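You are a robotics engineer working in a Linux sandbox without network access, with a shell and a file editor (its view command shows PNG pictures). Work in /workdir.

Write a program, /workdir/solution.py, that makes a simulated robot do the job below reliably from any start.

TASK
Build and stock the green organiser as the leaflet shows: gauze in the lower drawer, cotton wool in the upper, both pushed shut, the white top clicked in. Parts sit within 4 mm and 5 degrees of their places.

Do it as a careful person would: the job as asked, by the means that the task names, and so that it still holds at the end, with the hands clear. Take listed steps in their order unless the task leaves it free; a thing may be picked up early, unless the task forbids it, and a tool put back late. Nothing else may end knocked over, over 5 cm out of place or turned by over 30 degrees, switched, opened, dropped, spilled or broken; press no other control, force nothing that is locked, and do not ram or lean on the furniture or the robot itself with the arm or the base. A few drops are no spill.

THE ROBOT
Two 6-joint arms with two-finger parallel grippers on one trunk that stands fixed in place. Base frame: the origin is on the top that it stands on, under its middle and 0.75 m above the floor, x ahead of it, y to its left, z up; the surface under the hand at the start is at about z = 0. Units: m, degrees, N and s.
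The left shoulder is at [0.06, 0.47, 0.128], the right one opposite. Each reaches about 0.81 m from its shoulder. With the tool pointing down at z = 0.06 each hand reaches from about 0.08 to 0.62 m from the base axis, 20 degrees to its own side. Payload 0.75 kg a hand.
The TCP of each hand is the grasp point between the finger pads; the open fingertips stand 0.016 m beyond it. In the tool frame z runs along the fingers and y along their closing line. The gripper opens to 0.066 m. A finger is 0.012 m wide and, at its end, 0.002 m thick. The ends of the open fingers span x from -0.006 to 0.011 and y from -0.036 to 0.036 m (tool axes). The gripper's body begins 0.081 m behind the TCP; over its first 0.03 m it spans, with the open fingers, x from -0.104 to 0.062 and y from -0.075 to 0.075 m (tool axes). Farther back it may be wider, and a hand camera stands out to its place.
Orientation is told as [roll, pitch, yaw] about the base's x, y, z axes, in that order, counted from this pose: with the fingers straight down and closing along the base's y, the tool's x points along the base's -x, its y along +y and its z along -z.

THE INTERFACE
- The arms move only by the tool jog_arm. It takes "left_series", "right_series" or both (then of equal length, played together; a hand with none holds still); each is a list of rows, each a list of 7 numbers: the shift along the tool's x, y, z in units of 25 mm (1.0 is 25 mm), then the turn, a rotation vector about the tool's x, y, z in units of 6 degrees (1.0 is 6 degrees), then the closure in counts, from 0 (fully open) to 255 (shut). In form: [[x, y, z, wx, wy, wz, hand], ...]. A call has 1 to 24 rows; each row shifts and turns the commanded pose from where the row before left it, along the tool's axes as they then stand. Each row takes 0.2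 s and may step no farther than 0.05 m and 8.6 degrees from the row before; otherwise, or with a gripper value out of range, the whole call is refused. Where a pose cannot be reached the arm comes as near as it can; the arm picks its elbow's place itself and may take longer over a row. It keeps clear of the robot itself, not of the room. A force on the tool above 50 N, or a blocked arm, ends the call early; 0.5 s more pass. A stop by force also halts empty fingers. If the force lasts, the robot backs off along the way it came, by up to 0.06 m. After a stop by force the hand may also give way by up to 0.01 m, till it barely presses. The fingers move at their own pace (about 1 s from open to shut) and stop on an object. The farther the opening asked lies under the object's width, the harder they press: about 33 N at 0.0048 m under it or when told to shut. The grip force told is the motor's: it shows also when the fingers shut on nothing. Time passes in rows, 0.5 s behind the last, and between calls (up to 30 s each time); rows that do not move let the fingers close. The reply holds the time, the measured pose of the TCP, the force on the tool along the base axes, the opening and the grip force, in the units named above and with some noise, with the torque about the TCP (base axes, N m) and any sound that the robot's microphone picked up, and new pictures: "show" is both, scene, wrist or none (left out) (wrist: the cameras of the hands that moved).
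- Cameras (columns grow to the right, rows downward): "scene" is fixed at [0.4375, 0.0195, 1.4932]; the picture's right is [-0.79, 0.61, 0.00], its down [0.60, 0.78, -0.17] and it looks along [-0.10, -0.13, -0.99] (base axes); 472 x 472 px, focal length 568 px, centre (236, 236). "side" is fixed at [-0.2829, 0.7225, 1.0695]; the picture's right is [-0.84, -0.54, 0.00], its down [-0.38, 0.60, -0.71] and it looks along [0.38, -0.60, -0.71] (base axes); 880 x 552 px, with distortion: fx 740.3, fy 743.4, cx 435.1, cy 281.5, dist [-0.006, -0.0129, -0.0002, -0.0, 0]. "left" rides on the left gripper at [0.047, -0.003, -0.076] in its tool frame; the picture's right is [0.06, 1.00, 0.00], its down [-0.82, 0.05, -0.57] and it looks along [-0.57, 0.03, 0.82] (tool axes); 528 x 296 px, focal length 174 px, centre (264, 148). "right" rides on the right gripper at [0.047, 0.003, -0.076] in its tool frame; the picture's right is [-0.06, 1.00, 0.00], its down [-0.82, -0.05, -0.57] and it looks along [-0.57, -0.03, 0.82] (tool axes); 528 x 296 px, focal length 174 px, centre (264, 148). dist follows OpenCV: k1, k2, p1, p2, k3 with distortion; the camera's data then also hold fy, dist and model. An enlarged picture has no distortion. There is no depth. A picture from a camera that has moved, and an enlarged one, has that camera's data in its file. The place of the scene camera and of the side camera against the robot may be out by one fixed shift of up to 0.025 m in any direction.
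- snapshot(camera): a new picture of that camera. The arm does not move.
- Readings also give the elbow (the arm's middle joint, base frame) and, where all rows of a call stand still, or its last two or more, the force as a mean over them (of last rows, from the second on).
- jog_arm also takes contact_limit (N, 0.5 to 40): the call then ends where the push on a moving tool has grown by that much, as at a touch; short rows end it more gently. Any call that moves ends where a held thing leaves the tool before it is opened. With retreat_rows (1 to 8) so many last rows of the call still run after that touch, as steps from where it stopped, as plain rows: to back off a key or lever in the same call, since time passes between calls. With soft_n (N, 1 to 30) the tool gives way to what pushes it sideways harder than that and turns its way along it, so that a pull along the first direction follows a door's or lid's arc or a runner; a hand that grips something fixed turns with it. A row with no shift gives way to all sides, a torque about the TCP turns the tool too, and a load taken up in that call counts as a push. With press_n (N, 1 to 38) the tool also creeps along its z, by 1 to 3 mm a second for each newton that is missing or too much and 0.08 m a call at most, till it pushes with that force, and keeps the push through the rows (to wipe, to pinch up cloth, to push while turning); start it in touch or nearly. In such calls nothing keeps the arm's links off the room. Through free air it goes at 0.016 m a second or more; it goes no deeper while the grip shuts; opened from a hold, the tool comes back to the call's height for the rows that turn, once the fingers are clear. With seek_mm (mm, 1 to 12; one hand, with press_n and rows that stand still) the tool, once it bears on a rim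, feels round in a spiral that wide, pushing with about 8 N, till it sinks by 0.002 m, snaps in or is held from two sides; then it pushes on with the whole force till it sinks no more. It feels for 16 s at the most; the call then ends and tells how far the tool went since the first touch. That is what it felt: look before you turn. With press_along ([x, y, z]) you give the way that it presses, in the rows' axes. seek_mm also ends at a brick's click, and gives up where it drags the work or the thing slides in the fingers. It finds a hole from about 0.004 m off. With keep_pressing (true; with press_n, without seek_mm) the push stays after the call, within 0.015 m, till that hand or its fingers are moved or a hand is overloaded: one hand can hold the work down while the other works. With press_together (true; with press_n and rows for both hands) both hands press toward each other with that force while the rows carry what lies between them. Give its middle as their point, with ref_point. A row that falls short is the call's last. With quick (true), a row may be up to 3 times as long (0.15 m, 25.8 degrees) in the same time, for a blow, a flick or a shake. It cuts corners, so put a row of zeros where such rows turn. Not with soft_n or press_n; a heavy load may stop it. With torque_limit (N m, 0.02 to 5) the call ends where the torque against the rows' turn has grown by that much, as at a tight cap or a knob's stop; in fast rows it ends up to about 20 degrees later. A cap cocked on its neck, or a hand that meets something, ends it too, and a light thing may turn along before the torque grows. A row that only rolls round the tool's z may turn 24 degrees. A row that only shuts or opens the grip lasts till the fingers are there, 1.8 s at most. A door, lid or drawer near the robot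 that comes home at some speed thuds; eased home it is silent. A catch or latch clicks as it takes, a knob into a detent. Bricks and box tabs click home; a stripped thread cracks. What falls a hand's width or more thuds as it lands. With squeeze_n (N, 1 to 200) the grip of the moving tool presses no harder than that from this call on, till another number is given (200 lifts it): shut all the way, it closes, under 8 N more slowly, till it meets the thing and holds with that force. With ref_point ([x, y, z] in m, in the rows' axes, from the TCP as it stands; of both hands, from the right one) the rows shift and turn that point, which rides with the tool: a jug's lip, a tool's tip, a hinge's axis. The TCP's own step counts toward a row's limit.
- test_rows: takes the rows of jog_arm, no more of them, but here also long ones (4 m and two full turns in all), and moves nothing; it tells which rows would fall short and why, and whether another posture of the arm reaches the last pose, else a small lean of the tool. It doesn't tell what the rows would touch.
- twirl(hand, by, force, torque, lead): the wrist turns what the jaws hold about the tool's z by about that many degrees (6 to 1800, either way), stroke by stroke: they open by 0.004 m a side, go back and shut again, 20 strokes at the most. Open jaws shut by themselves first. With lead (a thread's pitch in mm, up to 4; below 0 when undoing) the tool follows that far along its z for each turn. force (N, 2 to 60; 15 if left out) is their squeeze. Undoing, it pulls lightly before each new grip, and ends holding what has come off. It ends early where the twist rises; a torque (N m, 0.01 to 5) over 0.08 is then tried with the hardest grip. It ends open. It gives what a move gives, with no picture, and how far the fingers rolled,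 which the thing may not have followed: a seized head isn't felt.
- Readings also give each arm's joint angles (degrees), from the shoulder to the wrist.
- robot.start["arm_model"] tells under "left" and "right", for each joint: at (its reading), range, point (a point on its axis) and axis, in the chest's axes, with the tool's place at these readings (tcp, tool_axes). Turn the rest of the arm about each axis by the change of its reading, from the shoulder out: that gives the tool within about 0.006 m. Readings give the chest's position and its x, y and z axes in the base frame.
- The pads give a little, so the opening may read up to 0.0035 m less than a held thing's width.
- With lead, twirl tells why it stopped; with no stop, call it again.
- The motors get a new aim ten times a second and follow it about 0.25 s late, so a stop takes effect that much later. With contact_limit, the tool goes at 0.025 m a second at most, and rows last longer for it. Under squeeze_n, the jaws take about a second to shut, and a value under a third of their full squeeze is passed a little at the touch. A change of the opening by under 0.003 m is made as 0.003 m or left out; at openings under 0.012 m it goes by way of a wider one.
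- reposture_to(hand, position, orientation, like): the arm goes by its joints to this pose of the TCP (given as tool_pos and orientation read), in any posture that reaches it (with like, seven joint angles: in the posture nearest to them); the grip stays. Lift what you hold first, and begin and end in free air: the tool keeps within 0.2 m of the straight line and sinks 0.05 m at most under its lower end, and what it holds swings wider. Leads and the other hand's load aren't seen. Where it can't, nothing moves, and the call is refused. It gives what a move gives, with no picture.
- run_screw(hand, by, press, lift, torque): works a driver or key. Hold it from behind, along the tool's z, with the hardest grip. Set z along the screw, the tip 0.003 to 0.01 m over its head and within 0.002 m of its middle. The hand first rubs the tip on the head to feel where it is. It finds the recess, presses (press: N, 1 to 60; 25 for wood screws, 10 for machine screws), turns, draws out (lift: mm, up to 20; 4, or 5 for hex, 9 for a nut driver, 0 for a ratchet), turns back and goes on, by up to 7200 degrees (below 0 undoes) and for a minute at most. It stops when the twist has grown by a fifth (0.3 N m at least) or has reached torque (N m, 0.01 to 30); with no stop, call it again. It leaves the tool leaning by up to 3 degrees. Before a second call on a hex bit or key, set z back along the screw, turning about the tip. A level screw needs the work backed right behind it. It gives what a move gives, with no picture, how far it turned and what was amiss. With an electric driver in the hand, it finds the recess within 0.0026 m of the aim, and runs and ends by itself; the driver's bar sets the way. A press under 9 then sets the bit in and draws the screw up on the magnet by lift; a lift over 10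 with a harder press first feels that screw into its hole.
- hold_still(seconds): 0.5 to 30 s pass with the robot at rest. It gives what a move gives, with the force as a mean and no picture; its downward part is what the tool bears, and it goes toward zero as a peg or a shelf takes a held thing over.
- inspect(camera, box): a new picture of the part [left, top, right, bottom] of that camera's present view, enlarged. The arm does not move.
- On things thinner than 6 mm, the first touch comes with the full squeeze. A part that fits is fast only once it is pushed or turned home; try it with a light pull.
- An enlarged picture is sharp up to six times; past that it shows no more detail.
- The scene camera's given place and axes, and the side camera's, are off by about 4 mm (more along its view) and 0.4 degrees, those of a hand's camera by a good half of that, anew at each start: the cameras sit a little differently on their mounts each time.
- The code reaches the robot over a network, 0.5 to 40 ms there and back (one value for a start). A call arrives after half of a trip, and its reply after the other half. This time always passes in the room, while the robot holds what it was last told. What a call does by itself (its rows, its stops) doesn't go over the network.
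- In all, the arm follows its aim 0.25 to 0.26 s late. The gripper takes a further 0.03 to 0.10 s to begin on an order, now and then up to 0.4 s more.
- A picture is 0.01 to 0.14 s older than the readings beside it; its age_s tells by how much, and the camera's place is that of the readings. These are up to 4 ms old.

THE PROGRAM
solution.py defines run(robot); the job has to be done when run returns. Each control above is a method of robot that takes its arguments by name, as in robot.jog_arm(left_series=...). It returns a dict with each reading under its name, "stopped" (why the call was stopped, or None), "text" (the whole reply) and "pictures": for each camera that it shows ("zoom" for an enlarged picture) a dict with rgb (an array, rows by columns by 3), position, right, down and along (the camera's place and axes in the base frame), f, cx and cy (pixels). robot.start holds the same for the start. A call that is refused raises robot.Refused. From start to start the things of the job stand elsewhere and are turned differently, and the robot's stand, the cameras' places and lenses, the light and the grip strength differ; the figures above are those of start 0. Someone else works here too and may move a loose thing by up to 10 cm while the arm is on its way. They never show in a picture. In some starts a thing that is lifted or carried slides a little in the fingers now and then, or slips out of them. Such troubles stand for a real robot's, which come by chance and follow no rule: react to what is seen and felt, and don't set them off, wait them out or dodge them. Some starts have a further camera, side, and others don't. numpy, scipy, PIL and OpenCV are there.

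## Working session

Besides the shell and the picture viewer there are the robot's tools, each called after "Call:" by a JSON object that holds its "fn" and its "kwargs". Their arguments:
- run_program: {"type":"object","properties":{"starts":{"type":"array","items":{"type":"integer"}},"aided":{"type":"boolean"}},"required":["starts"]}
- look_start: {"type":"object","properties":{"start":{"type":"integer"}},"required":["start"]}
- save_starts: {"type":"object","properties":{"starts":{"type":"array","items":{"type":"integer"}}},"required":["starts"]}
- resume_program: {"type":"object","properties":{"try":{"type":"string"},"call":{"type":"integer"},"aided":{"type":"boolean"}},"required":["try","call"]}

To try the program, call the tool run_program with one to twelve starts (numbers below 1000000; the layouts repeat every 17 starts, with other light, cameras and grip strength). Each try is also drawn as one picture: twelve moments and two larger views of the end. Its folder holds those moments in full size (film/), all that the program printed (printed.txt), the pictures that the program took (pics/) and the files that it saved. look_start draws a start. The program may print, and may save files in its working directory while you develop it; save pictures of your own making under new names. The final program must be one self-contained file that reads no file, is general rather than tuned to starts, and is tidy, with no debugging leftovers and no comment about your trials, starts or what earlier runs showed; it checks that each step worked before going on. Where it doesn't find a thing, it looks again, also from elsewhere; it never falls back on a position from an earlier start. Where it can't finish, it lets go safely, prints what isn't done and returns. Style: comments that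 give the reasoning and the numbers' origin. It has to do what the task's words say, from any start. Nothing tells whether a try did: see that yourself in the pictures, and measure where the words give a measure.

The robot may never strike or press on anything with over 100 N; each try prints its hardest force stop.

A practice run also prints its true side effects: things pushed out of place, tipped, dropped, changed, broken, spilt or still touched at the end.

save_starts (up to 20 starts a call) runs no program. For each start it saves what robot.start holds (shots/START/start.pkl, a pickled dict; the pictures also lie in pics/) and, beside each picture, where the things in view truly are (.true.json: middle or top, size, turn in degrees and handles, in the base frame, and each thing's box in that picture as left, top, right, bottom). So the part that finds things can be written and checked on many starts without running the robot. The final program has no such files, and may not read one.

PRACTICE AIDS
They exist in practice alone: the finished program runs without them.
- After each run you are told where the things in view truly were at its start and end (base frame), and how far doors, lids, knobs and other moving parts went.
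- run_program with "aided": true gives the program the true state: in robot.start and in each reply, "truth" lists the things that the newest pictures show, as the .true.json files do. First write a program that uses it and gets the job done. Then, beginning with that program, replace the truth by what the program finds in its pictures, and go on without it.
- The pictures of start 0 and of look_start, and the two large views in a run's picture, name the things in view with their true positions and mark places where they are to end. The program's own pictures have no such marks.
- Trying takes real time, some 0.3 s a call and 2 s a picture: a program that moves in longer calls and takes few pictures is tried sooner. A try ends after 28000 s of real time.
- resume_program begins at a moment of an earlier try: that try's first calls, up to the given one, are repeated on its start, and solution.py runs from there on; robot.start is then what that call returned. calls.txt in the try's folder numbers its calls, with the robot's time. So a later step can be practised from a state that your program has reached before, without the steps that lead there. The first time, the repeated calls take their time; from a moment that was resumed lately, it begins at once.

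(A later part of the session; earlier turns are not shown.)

View /workdir/v/a.png

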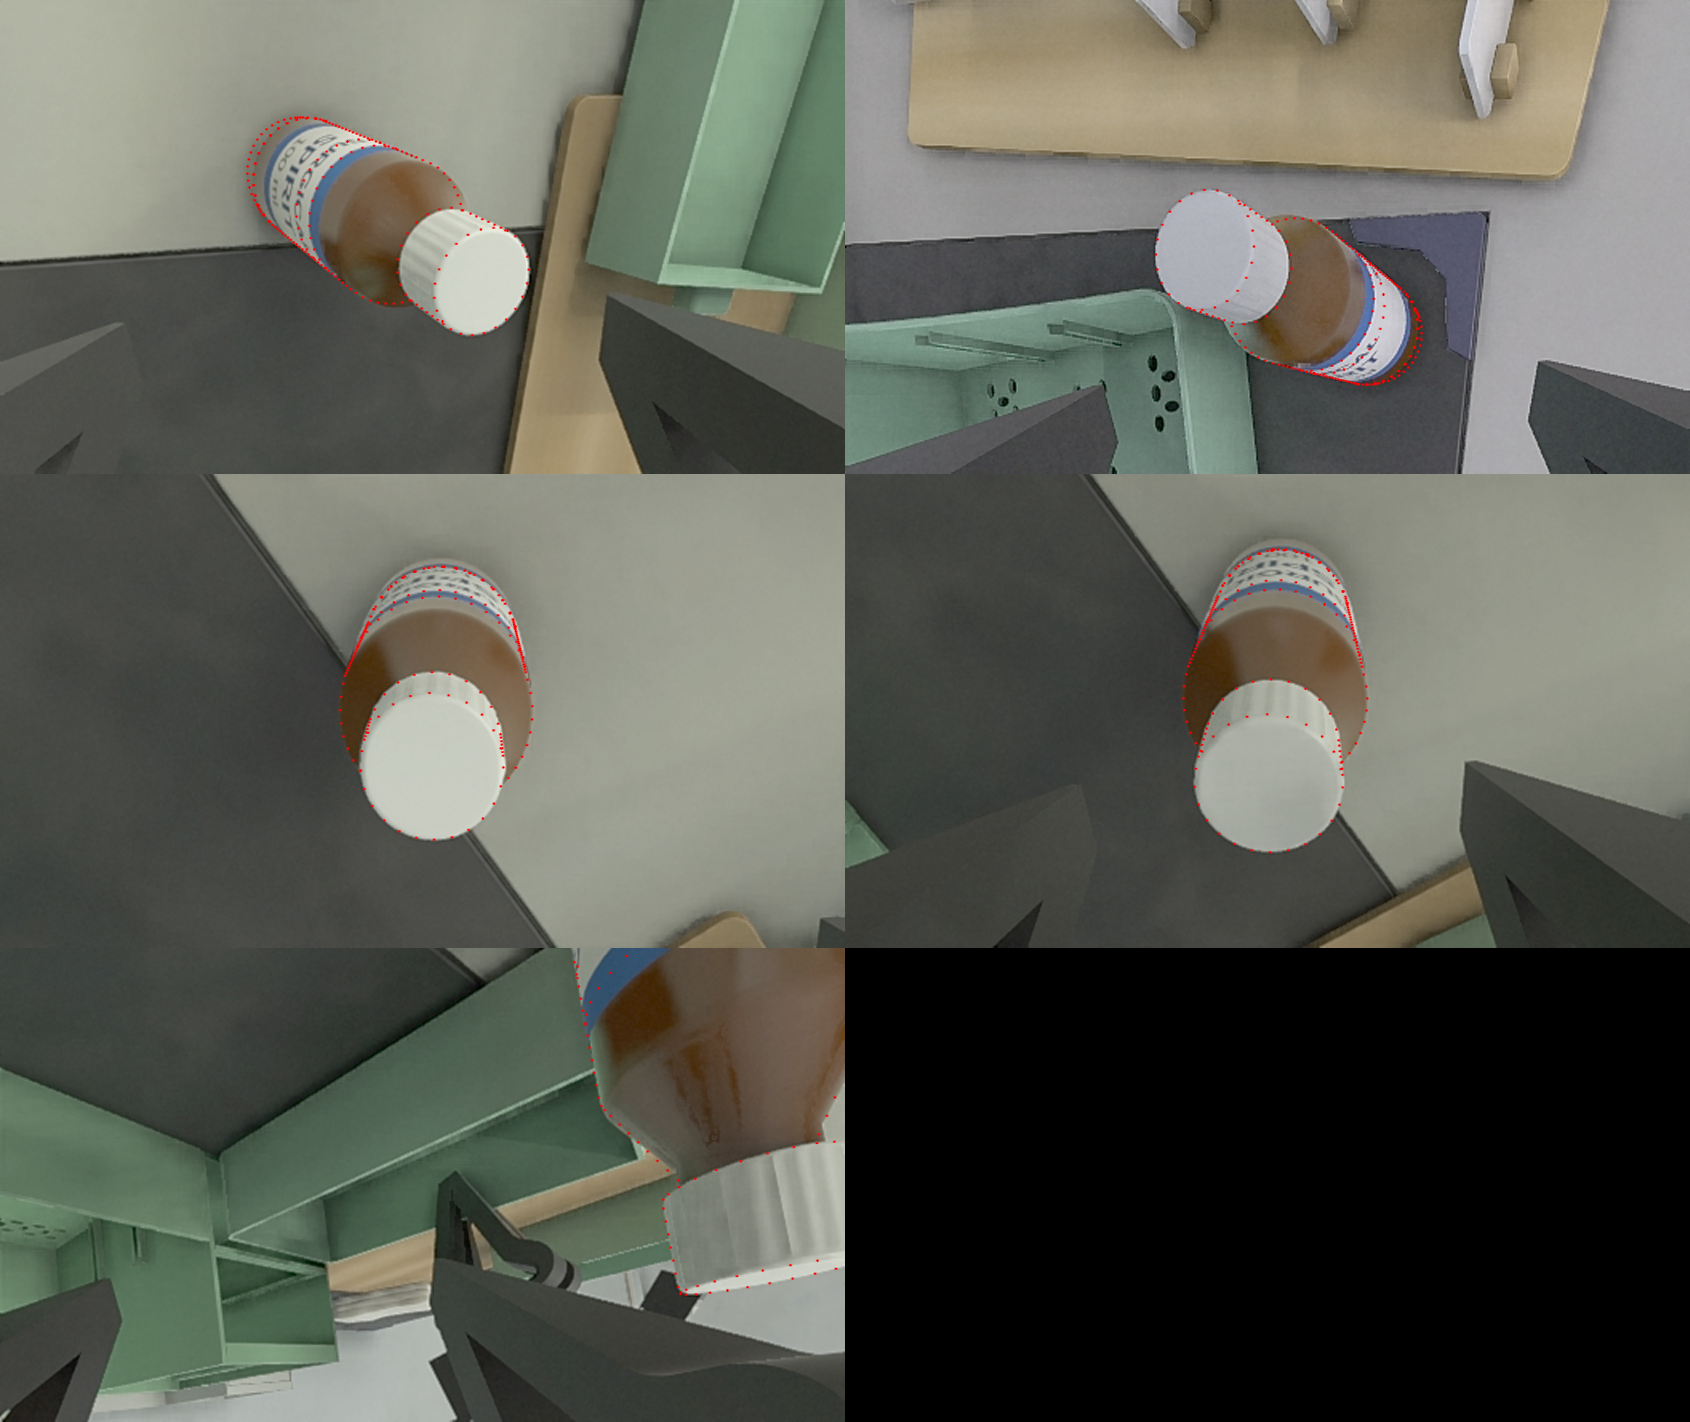

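```bash
cd /workdir && ls && wc -l src/* && cat src/a_geometry.py src/b_shapes.py
```

```text
all_truth.txt
an1.py
an10.py
an11.py
an12.py
an13.py
an14.py
an15.py
an16.py
an2.py
an3.py
an4.py
an5.py
an6.py
an7.py
an8.py
an9.py
camshift.pkl
dev.py
dev_cal.py
dev_tail.py
dev_truth.py
e.py
ed.py
exp_lib.py
fake.py
kin0.py
meas.py
mk.sh
mktruth.py
mont.py
pics
pm.py
pm2.py
runs
sf.py
shellfit.pkl
shots
solution.py
src
start0
t.py
truth.py
v
  112 src/a_geometry.py
  169 src/b_shapes.py
  143 src/c_models.py
  209 src/d_vision.py
   90 src/e_body.py
   56 src/f_world.py
  241 src/g_arm.py
  127 src/h_bench.py
   89 src/i_watch.py
  393 src/m_jobs.py
 1629 total
import copy
import itertools
import math
from dataclasses import dataclass
from functools import cached_property, lru_cache

import cv2
import numpy as np
from scipy import ndimage
from scipy.linalg import block_diag
from scipy.optimize import least_squares
from scipy.spatial import ConvexHull
from scipy.spatial.transform import Rotation

MM = 0.001
DEG = math.pi / 180
EX, EY, EZ = np.eye(3)
inverse = np.linalg.inv


class Setback(Exception):
    """A step did not go as planned; the message tells what was seen."""


# --------------------------------------------------------------------------------------
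# Poses (4 x 4 matrices)
# --------------------------------------------------------------------------------------

def rot(vector):
    return cv2.Rodrigues(np.asarray(vector, float))[0]


def rotvec(matrix):
    return Rotation.from_matrix(matrix[..., :3, :3]).as_rotvec()


def pose(place=(0, 0, 0), axes=None):
    T = np.eye(4)
    T[:3, 3] = place
    if axes is not None:
        T[:3, :3] = axes
    return T


def shift(x=0.0, y=0.0, z=0.0):
    return pose((x, y, z))


def turn(axis, angle):
    return pose(axes=rot(np.asarray(axis) * angle))


def apply(T, points):
    return np.asarray(points, float) @ T[:3, :3].T + T[:3, 3]


def apply_each(poses, points):
    return points @ np.swapaxes(poses[:, :3, :3], 1, 2) + poses[:, None, :3, 3]


def scaled(T, scale):
    return pose(T[:3, 3] * scale, T[:3, :3])


def small(step):
    """The pose of six numbers: a shift and a rotation vector."""
    return pose(step[:3], rot(step[3:6]))


def numbers(T):
    return np.r_[T[:3, 3], rotvec(T)]


def adjoint(T):
    """Carries six such numbers from the frame T to the frame in which T is given."""
    axes = T[:3, :3]
    return np.block([[axes, np.cross(T[:3, 3], axes.T).T], [np.zeros((3, 3)), axes]])


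def gap(A, B):
    """Distance and angle between two poses."""
    step = numbers(inverse(A) @ B)
    return norm(step[:3]), norm(step[3:])


def between(A, B, part):
    return A @ small(numbers(inverse(A) @ B) * part)


def norm(vector):
    return float(np.linalg.norm(vector))


def unit(vectors):
    vectors = np.asarray(vectors, float)
    return vectors / (np.linalg.norm(vectors, axis=-1, keepdims=True) + 1e-12)


def yaw_of(T):
    return math.atan2(T[1, 0], T[0, 0])


def wrap(angle, period=2 * math.pi):
    return (angle + period / 2) % period - period / 2


def level(x, y, z, yaw):
    return pose((x, y, z), rot(EZ * yaw))


# The tool's pose at orientation [0, 0, 0]: fingers down, closing along y.
DOWN = pose(axes=np.diag([-1.0, 1.0, -1.0]))


# --------------------------------------------------------------------------------------
# Shapes: unions of convex solids, with points along their edges and on their faces
# --------------------------------------------------------------------------------------

def box(xs, ys, zs):
    return np.array([(x, y, z) for x in xs for y in ys for z in zs], float)


def prism(outline, zs):
    return np.array([(x, y, z) for x, y in outline for z in zs], float)


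def ring(radius, z, count=24):
    angles = np.arange(count) * 2 * math.pi / count
    return np.c_[radius * np.cos(angles), radius * np.sin(angles), np.full(count, z)]


def creases(hull):
    """The hull's edges, as the two faces that meet there and the two corners."""
    normals = hull.equations[:, :3]
    for a, neighbours in enumerate(hull.neighbors):
        for opposite, b in enumerate(neighbours):
            if a < b and normals[a] @ normals[b] < 0.999:
                yield (a, b, *np.delete(hull.simplices[a], opposite))


class Solids:
    """Convex solids, each given by its corners; tells what lies in them or behind them."""

    def __init__(self, corner_sets):
        self.corner_sets = [np.asarray(corners, float) for corners in corner_sets]
        self.hulls = [ConvexHull(corners) for corners in self.corner_sets]
        planes = [np.unique(hull.equations.round(7), axis=0) for hull in self.hulls]
        self.planes = np.vstack(planes)
        self.firsts = np.cumsum([0] + [len(p) for p in planes[:-1]])
        self.corners = np.vstack(self.corner_sets)
        self.low, self.high = self.corners.min(0), self.corners.max(0)
        self.middle = (self.low + self.high) / 2
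        self.bounds = box(*zip(self.low, self.high))

    @cached_property
    def wire(self):
        """Points along the solids' edges, closer together on small solids."""
        points = [self.corners]
        for corners, hull in zip(self.corner_sets, self.hulls):
            for a, b, i, j in creases(hull):
                length = norm(corners[i] - corners[j])
                points.append(np.linspace(corners[i], corners[j], 2 + int(length / (3 * MM + 0.02 * length)))[1:-1])
        return np.vstack(points)

    def near(self, low, high, berth=0.0):
        """Which of the boxes, given by their lowest and highest corners, reach into the bounds?"""
        return ((high > self.low - berth) & (low < self.high + berth)).all(-1)

    def distance(self, points):
        """Below zero inside; outside, never more than the true distance."""
        heights = points @ self.planes[:, :3].T + self.planes[:, 3]
        return np.maximum.reduceat(heights, self.firsts, axis=-1).min(-1)

    def cut(self, eye, points, berth=0.0):
        """For each point: does the straight line from the eye to it pass through a solid?"""
        hit = self.near(np.minimum(points, eye), np.maximum(points, eye), berth)
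        if hit.any():
            at_eye = (self.planes[:, :3] @ eye + self.planes[:, 3] - berth).astype(np.float32)
            rate = ((points[hit] - eye) @ self.planes[:, :3].T).astype(np.float32)
            rate[np.abs(rate) < 1e-12] = 1e-12
            crossing = -at_eye / rate
            enters = np.maximum.reduceat(np.where(rate < 0, crossing, 0), self.firsts, axis=1)
            leaves = np.minimum.reduceat(np.where(rate > 0, crossing, 1), self.firsts, axis=1)
            hit[hit] = (np.maximum(enters, 0) < np.minimum(leaves, 1)).any(1)
        return hit

    def gaps(self, other, poses, enough):
        """Distances to other solids at each of their poses in this frame, up to `enough`."""
        gaps = np.full(len(poses), enough)
        bounds = apply_each(poses, other.bounds)
        close = np.flatnonzero(self.near(bounds.min(1), bounds.max(1), enough))
        if len(close):
            for a, b, relative in ((self, other, poses[close]), (other, self, inverse(poses[close]))):
                points = apply_each(relative, b.wire)
                which, index = np.nonzero(a.near(points, points, enough))
                if len(which):
                    np.minimum.at(gaps, close[which], a.distance(points[which, index]))
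        return gaps


def solids_mm(*corner_sets):
    return Solids([np.asarray(corners, float) * MM for corners in corner_sets])


class Shape(Solids):
    """A thing to be found in pictures. Corners and marks are given in mm at scale 1.

    paint: a colour's name, or a function that names the colour of each point in mm.
    marks: printed or punched outlines, as rows of point, direction, lighter side and the face's normal.
    rounded: whether its edges show only where they are its outline.
    """

    def __init__(self, corner_sets, paint, marks=(), spacing=3.0, rounded=False):
        super().__init__([np.asarray(corners, float) * MM for corners in corner_sets])
        self._sample_edges(spacing * MM)
        marks = np.reshape(marks, (-1, 4, 3))
        self.points = np.vstack([self.points, marks[:, 0] * MM])
        self.along = np.vstack([self.along, unit(marks[:, 1])])
        self.lighter = np.vstack([self.lighter, unit(marks[:, 2])])
        self.faces = np.vstack([self.faces, marks[:, [3, 3]]])
        self.round = np.r_[self.round | rounded, np.zeros(len(marks), bool)]
        self.weight = np.r_[self.weight, np.ones(len(marks))]
        self._sample_faces(2 * spacing * MM)
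        self.colours = np.array([paint(*p) if callable(paint) else paint for p in self.skin / MM])

    def _sample_edges(self, spacing):
        ends, parts, faces, first = [], [], [], 0
        for hull, corners in zip(self.hulls, self.corner_sets):
            for a, b, i, j in creases(hull):
                count = round(norm(corners[i] - corners[j]) / spacing + 0.1)
                parts += list((np.arange(count) + 0.5) / max(count, 1))
                ends += [(first + i, first + j)] * count
                faces += [hull.equations[[a, b], :3]] * count
            first += len(corners)
        ends, parts, faces = np.array(ends), np.array(parts), np.array(faces)
        start, span = self.corners[ends[:, 0]], self.corners[ends[:, 1]] - self.corners[ends[:, 0]]
        points, along = start + span * parts[:, None], unit(span)

        # Where solids touch, an edge may be flush or a hollow corner: probe a circle round it.
        angles = (np.arange(24) + 0.5) * math.pi / 12
        across = np.cross(along, faces[:, 0])
        filled = np.mean([self.distance(points + 0.2 * MM * (math.cos(a) * faces[:, 0] + math.sin(a) * across)) < 0
                          for a in angles], axis=0)
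        bend = np.arccos(np.clip((faces[:, 0] * faces[:, 1]).sum(1), -1, 1))
        outward = unit(faces.sum(1))
        free = self.distance(points + 0.2 * MM * outward) > 0
        ridge = free & (filled < (math.pi - bend) / (2 * math.pi) + 0.06)
        hollow = (filled > 0.62) & (filled < 0.9)
        # Light comes from above, so along a ridge the face that looks up is the lighter one.
        upward = (faces[:, :, 2].max(1) > 0.8) & ridge & (bend > 50 * DEG)
        lighter = -unit(outward * (1, 1, 0)) * upward[:, None]
        faces[hollow] = 0

        keep = ridge | hollow
        self.ends, self.parts = ends[keep], parts[keep]
        self.points, self.along, self.faces = points[keep], along[keep], faces[keep]
        self.lighter, self.round = lighter[keep], (ridge & (bend < 35 * DEG))[keep]
        self.weight = np.where(hollow, 0.25, 1.0)[keep]

    def _sample_faces(self, spacing):
        random = np.random.default_rng(0)
        triangles = np.vstack([c[h.simplices] for h, c in zip(self.hulls, self.corner_sets)])
        normals = np.vstack([h.equations[:, :3] for h in self.hulls])
        areas = np.linalg.norm(np.cross(triangles[:, 1] - triangles[:, 0], triangles[:, 2] - triangles[:, 0]), axis=1) / 2
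        count = int(np.clip(areas.sum() / spacing ** 2, 300, 1500))
        which = np.searchsorted(np.cumsum(areas), (np.arange(count) + 0.5) / count * areas.sum())
        points = np.einsum("nk,nkj->nj", random.dirichlet(np.ones(3), count), triangles[which])
        outside = self.distance(points + 0.2 * MM * normals[which]) > 0
        self.skin, self.skin_normals = points[outside], normals[which][outside]

    def edges_seen(self, eye):
        """Indices of the edge points that show from the eye (in the shape's frame)."""
        rays = unit(eye - self.points)
        facing = np.einsum("nkj,nj->nk", self.faces, rays)
        index = np.flatnonzero((facing.max(1) >= 0) & (~self.round | (facing.min(1) <= 0)))
        lifted = self.points[index] + 0.1 * MM * self.faces[index].sum(1) + 0.3 * MM * rays[index]
        return index[~self.cut(eye, lifted)]

    def skin_seen(self, eye):
        index = np.flatnonzero((unit(eye - self.skin) * self.skin_normals).sum(1) > 0.2)
        return index[~self.cut(eye, self.skin[index] + 0.2 * MM * self.skin_normals[index])]
```

```bash
cd /workdir && cat src/c_models.py src/d_vision.py
```

```text
# --------------------------------------------------------------------------------------
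# The kit. Lengths are mm, measured from enlarged pictures and given for a shell 240 mm wide;
# the whole kit comes in one common scale, which is found from the shell.
# Shell frame: x to the right as seen from the drawers' side, y to the back, z up from its foot.
# --------------------------------------------------------------------------------------

FLOOR, RIM = 2.2, 99.6
INSIDE_Y = 73.4                          # inner faces of the front and back walls
BAY_LEFT, BAY_RIGHT = -117.4, -31.3      # inner faces of the drawers' bay
BAY_X = (BAY_LEFT + BAY_RIGHT) / 2
RAIL, LEDGE = 46.0, 91.5                 # what the upper drawer and the top rest on
TRAY_LEFT, TRAY_RIGHT = -28.8, 117.4     # inner faces of the part that takes the dividers
TRAY_X = (TRAY_LEFT + TRAY_RIGHT) / 2
LOW_Y, TALL_Y = -23.0, 18.9              # grooves of the long dividers
THIRD = 24.35                            # grooves of the low short dividers, from the tray's middle
PLATE = 1.42                             # half a divider's thickness
DRAWER_X, DRAWER_Y, DRAWER_Z = 41.9, 74.7, 39.0
TOP_X, TOP_Y, TOP_Z = 42.3, 72.55, 16.4


def groove(x, y, facing, foot, height):
    """Two ribs with flared tops, standing out from a wall; facing 0 is toward +y."""
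    section = ((1.7, foot), (4.15, foot), (4.15, height), (1.7, height - 4))
    return [apply(level(x, y, 0, facing * DEG), [(side * u, v, z) for u, z in section for v in (0, 3.6)])
            for side in (-1, 1)]


def floor_holes():
    """The tray's floor has patches of oval holes, lying and standing by turns."""
    patches = [(k * 48.45, -48.75, 2, 2) for k in (-1, 0, 1)] + [(0, -2.05, 9, 1)] + [(k * 37.3, 47.45, 4, 1) for k in (-1, 1)]
    marks = []
    for x, y, columns, rows in patches:
        for i, j in itertools.product(range(2 * columns + 1), range(2 * rows + 1)):
            if (i + j) % 2 == 0:
                a, b, phase = (2.0, 3.15, 0) if j % 2 else (3.15, 2.0, math.pi / 2)
                for angle in phase + np.arange(6) * math.pi / 3:
                    c, s = math.cos(angle), math.sin(angle)
                    point = (TRAY_X + x + (i - columns) * 6.01 + a * c, y + (j - rows) * 6.71 + b * s, FLOOR)
                    marks.append([point, (-a * s, b * c, 0), (b * c, a * s, 0), EZ])
    return marks


def make_shell():
    def corner(radius, k):   # the rounded front right corner
        return 108.5 + radius * math.sin(k * math.pi / 8), -64.5 - radius * math.cos(k * math.pi / 8)

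    bay, front_height = (BAY_LEFT, BAY_RIGHT), 42.5
    solids = [prism([(-120, -76), (-120, 76), (120, 76)] + [corner(11.5, k) for k in range(5)], (0, FLOOR)),
              box((-120, BAY_LEFT), (-76, INSIDE_Y), (FLOOR, RIM)),
              box((BAY_RIGHT, TRAY_LEFT), (-76, INSIDE_Y), (FLOOR, RIM)),
              box((-120, 120), (INSIDE_Y, 76), (FLOOR, RIM)),
              box(bay, (-76, -INSIDE_Y), (90.4, RIM)),
              box(bay, (-76, -68.6), (RAIL - 2, RAIL)),
              box((TRAY_LEFT, 108.5), (-76, -INSIDE_Y), (FLOOR, front_height))]
    solids += [prism([corner(r, j) for r in (8.9, 11.5) for j in (k, k + 1)], (FLOOR, front_height)) for k in range(4)]
    for xs in ((BAY_LEFT, BAY_LEFT + 6.5), (BAY_RIGHT - 6.5, BAY_RIGHT)):
        solids += [box(xs, (-INSIDE_Y, INSIDE_Y), (LEDGE - 2, LEDGE)), box(xs, (-68.6, INSIDE_Y), (RAIL - 2, RAIL))]
    ys = np.linspace(-64.5, INSIDE_Y, 7)   # the right wall sweeps up toward the back
    zs = np.polyval(np.polyfit([-64.5, -40, 0, 40, INSIDE_Y], [front_height, 49.9, 61.6, 79.3, RIM], 4), ys)
    solids += [[(x, ys[j], z) for x in (TRAY_RIGHT, 120) for j in (k, k + 1) for z in (FLOOR, zs[j])] for k in range(6)]
    for y, height in ((LOW_Y, 40), (TALL_Y, 60)):
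        solids += groove(TRAY_LEFT, y, -90, FLOOR, height) + groove(TRAY_RIGHT, y, 90, FLOOR, height)
    solids += groove(TRAY_X, INSIDE_Y, 180, FLOOR, 56.7)
    solids += groove(TRAY_X - THIRD, -INSIDE_Y, 0, FLOOR, 37.3) + groove(TRAY_X + THIRD, -INSIDE_Y, 0, FLOOR, 37.3)
    return Shape(solids, "green", floor_holes())


def divider_solids(length, height, grooves=()):
    """A plate along x on its tapered foot, with grooves on both faces."""
    half = length / 2
    solids = [np.vstack([box((-half, half), (-PLATE, PLATE), (6, height)), box((1 - half, half - 1), (-0.7, 0.7), (0,))])]
    for x in grooves:
        solids += groove(x, PLATE, 0, 6, height - 4) + groove(x, -PLATE, 180, 6, height - 4)
    return solids


def make_drawer():
    x, y, heights = DRAWER_X, DRAWER_Y, (1.8, DRAWER_Z)
    solids = [prism([(-x, -y), (x, -y), (x, y - 3.8), (x - 3.3, y), (3.3 - x, y), (-x, y - 3.8)], (0, 1.8)),
              box((-x, x), (-y, 1.9 - y), heights), box((3.3 - x, x - 3.3), (y - 1.9, y), heights),
              box((-9.5, 9.5), (-y - 12, -y), (14.7, 26.5))]
    for side in (-1, 1):
        solids += [box((side * x, side * (x - 1.9)), (1.9 - y, y - 3.8), heights),
                   prism([(side * (x - u), y - v) for u, v in ((0, 3.8), (1.9, 3.8), (3.3, 1.9), (3.3, 0))], heights)]
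    return Shape(solids, "green")


def make_top():
    x, y, wall, heights = TOP_X, TOP_Y, 2.5, (3, TOP_Z)
    solids = [np.vstack([box((-x, x), (-y, y), (3,)), box((1 - x, x - 1), (1 - y, y - 1), (0,))]),
              box((wall - x, x - wall), (-1.7, 1.7), heights)]
    for side in (-1, 1):
        solids += [box((-x, x), (side * y, side * (y - wall)), heights),
                   box((side * x, side * (x - wall)), (wall - y, y - wall), heights)]
    return Shape(solids, "white")


def make_bottle():
    def paint(x, y, z):
        return "white" if z > 94 else "brown" if z > 64 or z < 8 else "blue" if z > 54 or z < 16 else "any"

    return Shape([np.vstack([ring(17.2, 0), ring(17.2, 76), ring(14, 84), ring(8.5, 92)]),
                  np.vstack([ring(10.8, 92), ring(10.8, 110.2)])], paint, spacing=2.5)


def make_cotton():
    outline = [(sx * x, sy * y) for sx in (-1, 1) for sy in (-1, 1) for x, y in ((23, 42), (20.5, 49), (13, 52))]
    return Shape([prism(outline, (0, 23))], "white")


SHELL, DRAWER, TOP, BOTTLE, COTTON = make_shell(), make_drawer(), make_top(), make_bottle(), make_cotton()
GAUZE = Shape([box((-24.5, 24.5), (-52.75, 52.75), (0, 19.9))], lambda x, y, z: "blue" if z < 19.8 else "label")


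@dataclass
class Divider:
    name: str
    length: float
    height: float
    grooves: tuple
    racked: tuple        # its place on the board on which the dividers come
    seat: tuple          # x, y and turn (degrees) in the shell
    mouth: float         # height of the lower of the two grooves that take it
    edge: float          # height of the highest edge on which its foot could land
    wall: tuple          # direction of a wall that is higher still and can guide it

    def __post_init__(self):
        self.solids = divider_solids(self.length, self.height, self.grooves)
        self.shape = Shape(self.solids, "white", spacing=2)


FRONT_ROW, BACK_ROW = (LOW_Y - PLATE - INSIDE_Y) / 2, (TALL_Y + PLATE + INSIDE_Y) / 2
DIVIDERS = [Divider("tall long divider", 144.9, 65.6, (0,), (0, -4.8), (TRAY_X, TALL_Y, 0), 60, 70, (-1, 0)),
            Divider("low long divider", 144.9, 43.6, (-THIRD, THIRD), (0, -59), (TRAY_X, LOW_Y, 0), 40, 55, (-1, 0)),
            Divider("left short divider", 47.9, 40.1, (), (-68.7, -113.7), (TRAY_X - THIRD, FRONT_ROW, 90), 40, 46, (0, 0)),
            Divider("right short divider", 47.9, 40.1, (), (-1.5, -113.7), (TRAY_X + THIRD, FRONT_ROW, 90), 40, 46, (0, 0)),
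            Divider("tall short divider", 52.2, 59.9, (), (66.5, -113.7), (TRAY_X, BACK_ROW, 90), 60, 68, (0, 1))]
BOARD = 8.3              # thickness of the boards on which the parts are laid out
RACK = Shape([box((-106.9, 106.9), (-141, 141), (0, BOARD))]
             + [solid + (*d.racked, BOARD) for d in DIVIDERS for solid in d.solids],
             lambda x, y, z: "white" if z > BOARD + 0.1 else "wood" if y < 20 else "any")


# --------------------------------------------------------------------------------------
# Pictures, and fitting a shape's edges to them
# --------------------------------------------------------------------------------------

class View:
    """A picture with its camera. `camera` is the pose of (right, down, along) in the frame
    in which things are to be measured; `screens` are the bodies that may hide things."""

    def __init__(self, picture, camera=None, screens=()):
        self.rgb = np.asarray(picture["rgb"], np.float32)
        self.f = float(picture["f"])
        self.centre = np.array([picture["cx"], picture["cy"]], float) - 0.5   # to pixel indices
        self.size = np.array(self.rgb.shape[1::-1])
        self.camera = given_camera(picture) if camera is None else camera
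        self.screens = list(screens)
        self.smooth = cv2.GaussianBlur(self.rgb, (0, 0), 0.6)

    def pixels(self, points):
        local = apply(inverse(self.camera), points)
        depth = local[..., 2:]
        return np.where(depth > 0.01, local[..., :2] / np.maximum(depth, 0.01) * self.f + self.centre, -1e4)

    def rays(self, pixels):
        flat = (np.asarray(pixels, float) - self.centre) / self.f
        return np.concatenate([flat, np.ones_like(flat[..., :1])], -1) @ self.camera[:3, :3].T

    def at_height(self, pixels, z):
        rays = self.rays(pixels)
        return self.camera[:3, 3] + rays * (z - self.camera[2, 3]) / rays[..., 2:]

    def shows(self, points, border=3):
        pixels = self.pixels(points)
        shown = ((pixels >= border) & (pixels < self.size - 1 - border)).all(-1)
        for body in self.screens:
            back = inverse(body.pose)
            shown[shown] = ~body.solids.cut(apply(back, self.camera[:3, 3]), apply(back, points[shown]), body.berth)
        return shown

    def but(self, **changes):
        other = copy.copy(self)
        other.__dict__.update(changes)
        return other

    def without(self, *bodies):
        return self.but(screens=[body for body in self.screens if body not in bodies])

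    def edges(self, shape, T, scale):
        """The shape's edge points in view: their indices, pixels and normals in the picture."""
        index = shape.edges_seen(apply(inverse(T), self.camera[:3, 3]) / scale)
        index = index[self.shows(apply(T, shape.points[index] * scale))]
        points = apply(T, shape.points[index] * scale)
        pixels = self.pixels(points)
        tangents = self.pixels(points + MM * shape.along[index] @ T[:3, :3].T) - pixels
        return index, pixels, unit(tangents)[:, ::-1] * (1, -1)


def given_camera(picture):
    u, _, vt = np.linalg.svd(np.array([picture["right"], picture["down"], picture["along"]], float).T)
    return pose(picture["position"], u @ vt)


def sample(image, pixels):
    """The image between its pixels, at an array of (column, row)."""
    flat = pixels.reshape(-1, 2).astype(np.float32)
    padded = np.resize(flat, (-(-len(flat) // 1000), 1000, 2))   # remap limits a map's sides
    values = cv2.remap(image, padded, None, cv2.INTER_LINEAR, borderMode=cv2.BORDER_REPLICATE)
    return values.reshape(-1, *image.shape[2:])[:len(flat)].reshape(*pixels.shape[:-1], *image.shape[2:])


def edge_motion(view, shape, T, scale, index, pixels, normals):
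    """The edge points' weights, and how each moves across its edge with the shape's shift, turn and growth."""
    local = shape.points[index] * scale
    points = apply(T, local)
    eye_frame = apply(inverse(view.camera), points)
    pull = np.c_[normals, -(normals * eye_frame[:, :2]).sum(1) / eye_frame[:, 2]] * view.f / eye_frame[:, 2:]
    pull = pull @ view.camera[:3, :3].T @ T[:3, :3]
    # Points that crowd together in the picture tell no more than a few would.
    apart = np.linalg.norm(view.pixels(points + 3 * MM * shape.along[index] @ T[:3, :3].T) - pixels, axis=1)
    return shape.weight[index] * np.minimum(apart / 4, 1), np.c_[pull, np.cross(local, pull), (local * pull).sum(1)]


def edge_offers(view, shape, T, scale, reach):
    """Across each visible edge point of the shape, the picture's strongest edges within `reach` px:
    their offsets (px) and merits (0 to 1), followed by what edge_motion gives."""
    index, pixels, normals = view.edges(shape, T, scale)
    if len(index) < 3:
        return None
    offsets = np.arange(-reach - 1, reach + 1.01, 0.5)
    lengthwise = normals[:, None, None, ::-1] * (-1, 1) * np.array([-2, -1, 0, 1, 2])[:, None]
    spots = pixels[:, None, None] + normals[:, None, None] * offsets[:, None, None] + lengthwise
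    profile = sample(view.smooth, spots).mean(2)
    slope = profile[:, 2:] - profile[:, :-2]
    shade = slope.mean(-1)
    strength = np.sqrt(shade ** 2 + 2 * ((slope - shade[..., None]) ** 2).sum(-1))
    before, here, after = strength[:, :-2], strength[:, 1:-1], strength[:, 2:]
    place = offsets[2:-2] + 0.25 * (after - before) / np.maximum(2 * here - before - after, 1e-6)
    contrast = here / (profile[:, 2:-2].mean(-1) + 20)
    merit = np.where((here >= before) & (here > after), contrast ** 2 / (contrast ** 2 + 0.03 ** 2), 0)
    merit *= np.sqrt(here / (here.max(1, keepdims=True) + 1e-6))

    points = apply(T, shape.points[index] * scale)
    lighter = ((view.pixels(points + MM * shape.lighter[index] @ T[:3, :3].T) - pixels) * normals).sum(1)
    merit *= np.where(shade[:, 1:-1] * np.sign(lighter)[:, None] < -0.7 * here, 0.35, 1)
    best = np.argsort(-merit, axis=1)[:, :4]
    return (np.take_along_axis(place, best, 1), np.take_along_axis(merit, best, 1),
            *edge_motion(view, shape, T, scale, index, pixels, normals))


def doubt(shifts, turns, growth=1e-6, about=(0, 0, 0)):
    """Covariance of a pose and scale: shifts in mm, turns in degrees about a point of the shape."""
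    spread = np.diag(np.r_[np.broadcast_to(shifts, 3) * MM, np.broadcast_to(turns, 3) * DEG, growth])
    spread[:3, 3:6] = np.cross(about, spread[3:6, 3:6]).T
    return spread @ spread.T


@dataclass
class Fit:
    pose: np.ndarray
    scale: float
    match: float = 0.0            # share of the expected edges that the pictures show
    support: float = 0.0          # weighted number of edge points found
    covariance: np.ndarray = None


def fit_edges(views, shape, guess, scale, covariance, reach=6, start=None, seeds=24):
    """Refines a pose, believed to be `guess` with that covariance, till the edges meet the pictures'.

    Thin walls give double edges and so false minima; several seeds are annealed side by side.
    """
    fit = Fit(guess if start is None else start, scale, covariance=covariance)
    random = np.random.default_rng(0)
    # Neighbouring points err alike, so their pull is reckoned as that of points 1.5 px in doubt.
    stiffness = inverse(covariance) * 1.5 ** 2
    for span, count in ((reach, seeds), (max(3, reach / 2), seeds // 2 + 1), (2, 1)):
        found = [o for o in (edge_offers(v, shape, fit.pose, fit.scale, span) for v in views) if o]
        if not found:
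            return Fit(guess, scale, covariance=covariance)
        place, merit, weight, motion = (np.concatenate(column) for column in zip(*found))
        drift = np.r_[numbers(inverse(guess) @ fit.pose), fit.scale / scale - 1]
        seed_spread = inverse((motion.T * weight) @ motion / weight.sum() * 16 / span ** 2 + stiffness / 2)
        steps = random.standard_normal((count, 7)) @ np.linalg.cholesky((seed_spread + seed_spread.T) / 2).T
        steps[0] = 0
        for blur in np.geomspace(span / 2.5, 0.6, 8):
            miss = place - (steps @ motion.T)[..., None]
            share = merit * np.exp(-0.5 * np.minimum((miss / blur) ** 2, 60))
            met = share.max(-1) @ weight
            share *= (weight / (share.sum(-1) + 0.15))[..., None]
            normal = (motion.T * share.sum(-1)[:, None]) @ motion + stiffness
            pull = (share * miss).sum(-1) @ motion - (drift + steps) @ stiffness
            steps += np.linalg.solve(normal, pull[..., None])[..., 0]
        best = np.argmax(met - 0.3 * np.einsum("si,ij,sj->s", drift + steps, stiffness, drift + steps))
        fit = Fit(fit.pose @ small(steps[best]), fit.scale * (1 + steps[best, 6]), met[best] / weight.sum(),
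                  met[best], inverse(normal[best]) * 1.5 ** 2)
    return fit


def edge_maps(view, blur):
    """How near each pixel lies to an edge of each of eight directions, less the clutter there."""
    log = np.log(view.smooth + 20)   # makes edges equally strong in dim and in bright light
    dx, dy = (cv2.Sobel(log, cv2.CV_32F, *order, scale=1 / 8) for order in ((1, 0), (0, 1)))
    xx, yy, xy = ((a * b).mean(-1) for a, b in ((dx, dx), (dy, dy), (dx, dy)))
    angle = 0.5 * np.arctan2(2 * xy, xx - yy)
    merit = (xx + yy) / (xx + yy + 0.04 ** 2)
    maps = np.dstack([cv2.GaussianBlur(merit * np.cos(angle - k * math.pi / 8) ** 16, (0, 0), blur) for k in range(8)])
    return (maps - 0.7 * maps.mean(-1, keepdims=True)) * max(blur, 1)


def direction_of(normals):
    return np.round(np.arctan2(normals[..., 1], normals[..., 0]) * 8 / math.pi).astype(int) % 8


def search_edges(view, shape, guess, scale, reach, rolls, depths, keep=4):
    """Poses near the guess that are worth refining: the shape's outline is slid over the picture
    by up to `reach` px, at several turns about the vertical (degrees) and relative distances."""
    maps = edge_maps(view, 1.6)
    pad = int(reach) + 60
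    maps = np.pad(maps, ((pad, pad), (pad, pad), (0, 0)))
    steps = np.arange(-int(reach), int(reach) + 1, 2)
    slides = ((steps[:, None] * maps.shape[1] + steps) * 8).ravel()
    index, _, _ = view.edges(shape, guess, scale)
    index = index[shape.weight[index] > 0.5]
    if len(index) < 8:
        return []
    index = index[np.linspace(0, len(index) - 1, min(len(index), 400)).astype(int)]
    middle = apply(guess, shape.points[index].mean(0) * scale)
    eye = view.camera[:3, 3]
    found = []
    for roll in rolls:
        for depth in depths:
            T = pose(eye + (middle - eye) * depth, rot(EZ * roll * DEG)) @ pose(-middle) @ guess
            points = apply(T, shape.points[index] * scale)
            pixels = view.pixels(points)
            tangents = view.pixels(points + MM * shape.along[index] @ T[:3, :3].T) - pixels
            columns, rows = (np.clip(pixels.round(), -59, view.size + 58).astype(int) + pad).T
            cells = (rows * maps.shape[1] + columns) * 8 + direction_of(tangents[:, ::-1] * (1, -1))
            score = maps.ravel()[slides[:, None] + cells].mean(1).reshape(len(steps), -1)
            peaks = np.argwhere((score == ndimage.maximum_filter(score, 3)) & (score >= 0.85 * score.max()))
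            found += [(score[r, c], T, np.array([steps[c], steps[r]])) for r, c in peaks]
    chosen = []
    for _, T, slide in sorted(found, key=lambda item: -item[0]):
        if len(chosen) < keep and all(norm(slide - other) > 4 for _, other in chosen):
            chosen.append((T, slide))
    poses = []
    for T, slide in chosen:
        old, new = unit(view.rays([view.pixels(middle), view.pixels(middle) + slide]))
        poses.append(pose(eye, rot(np.cross(old, new))) @ pose(-eye) @ T)
    return poses
```

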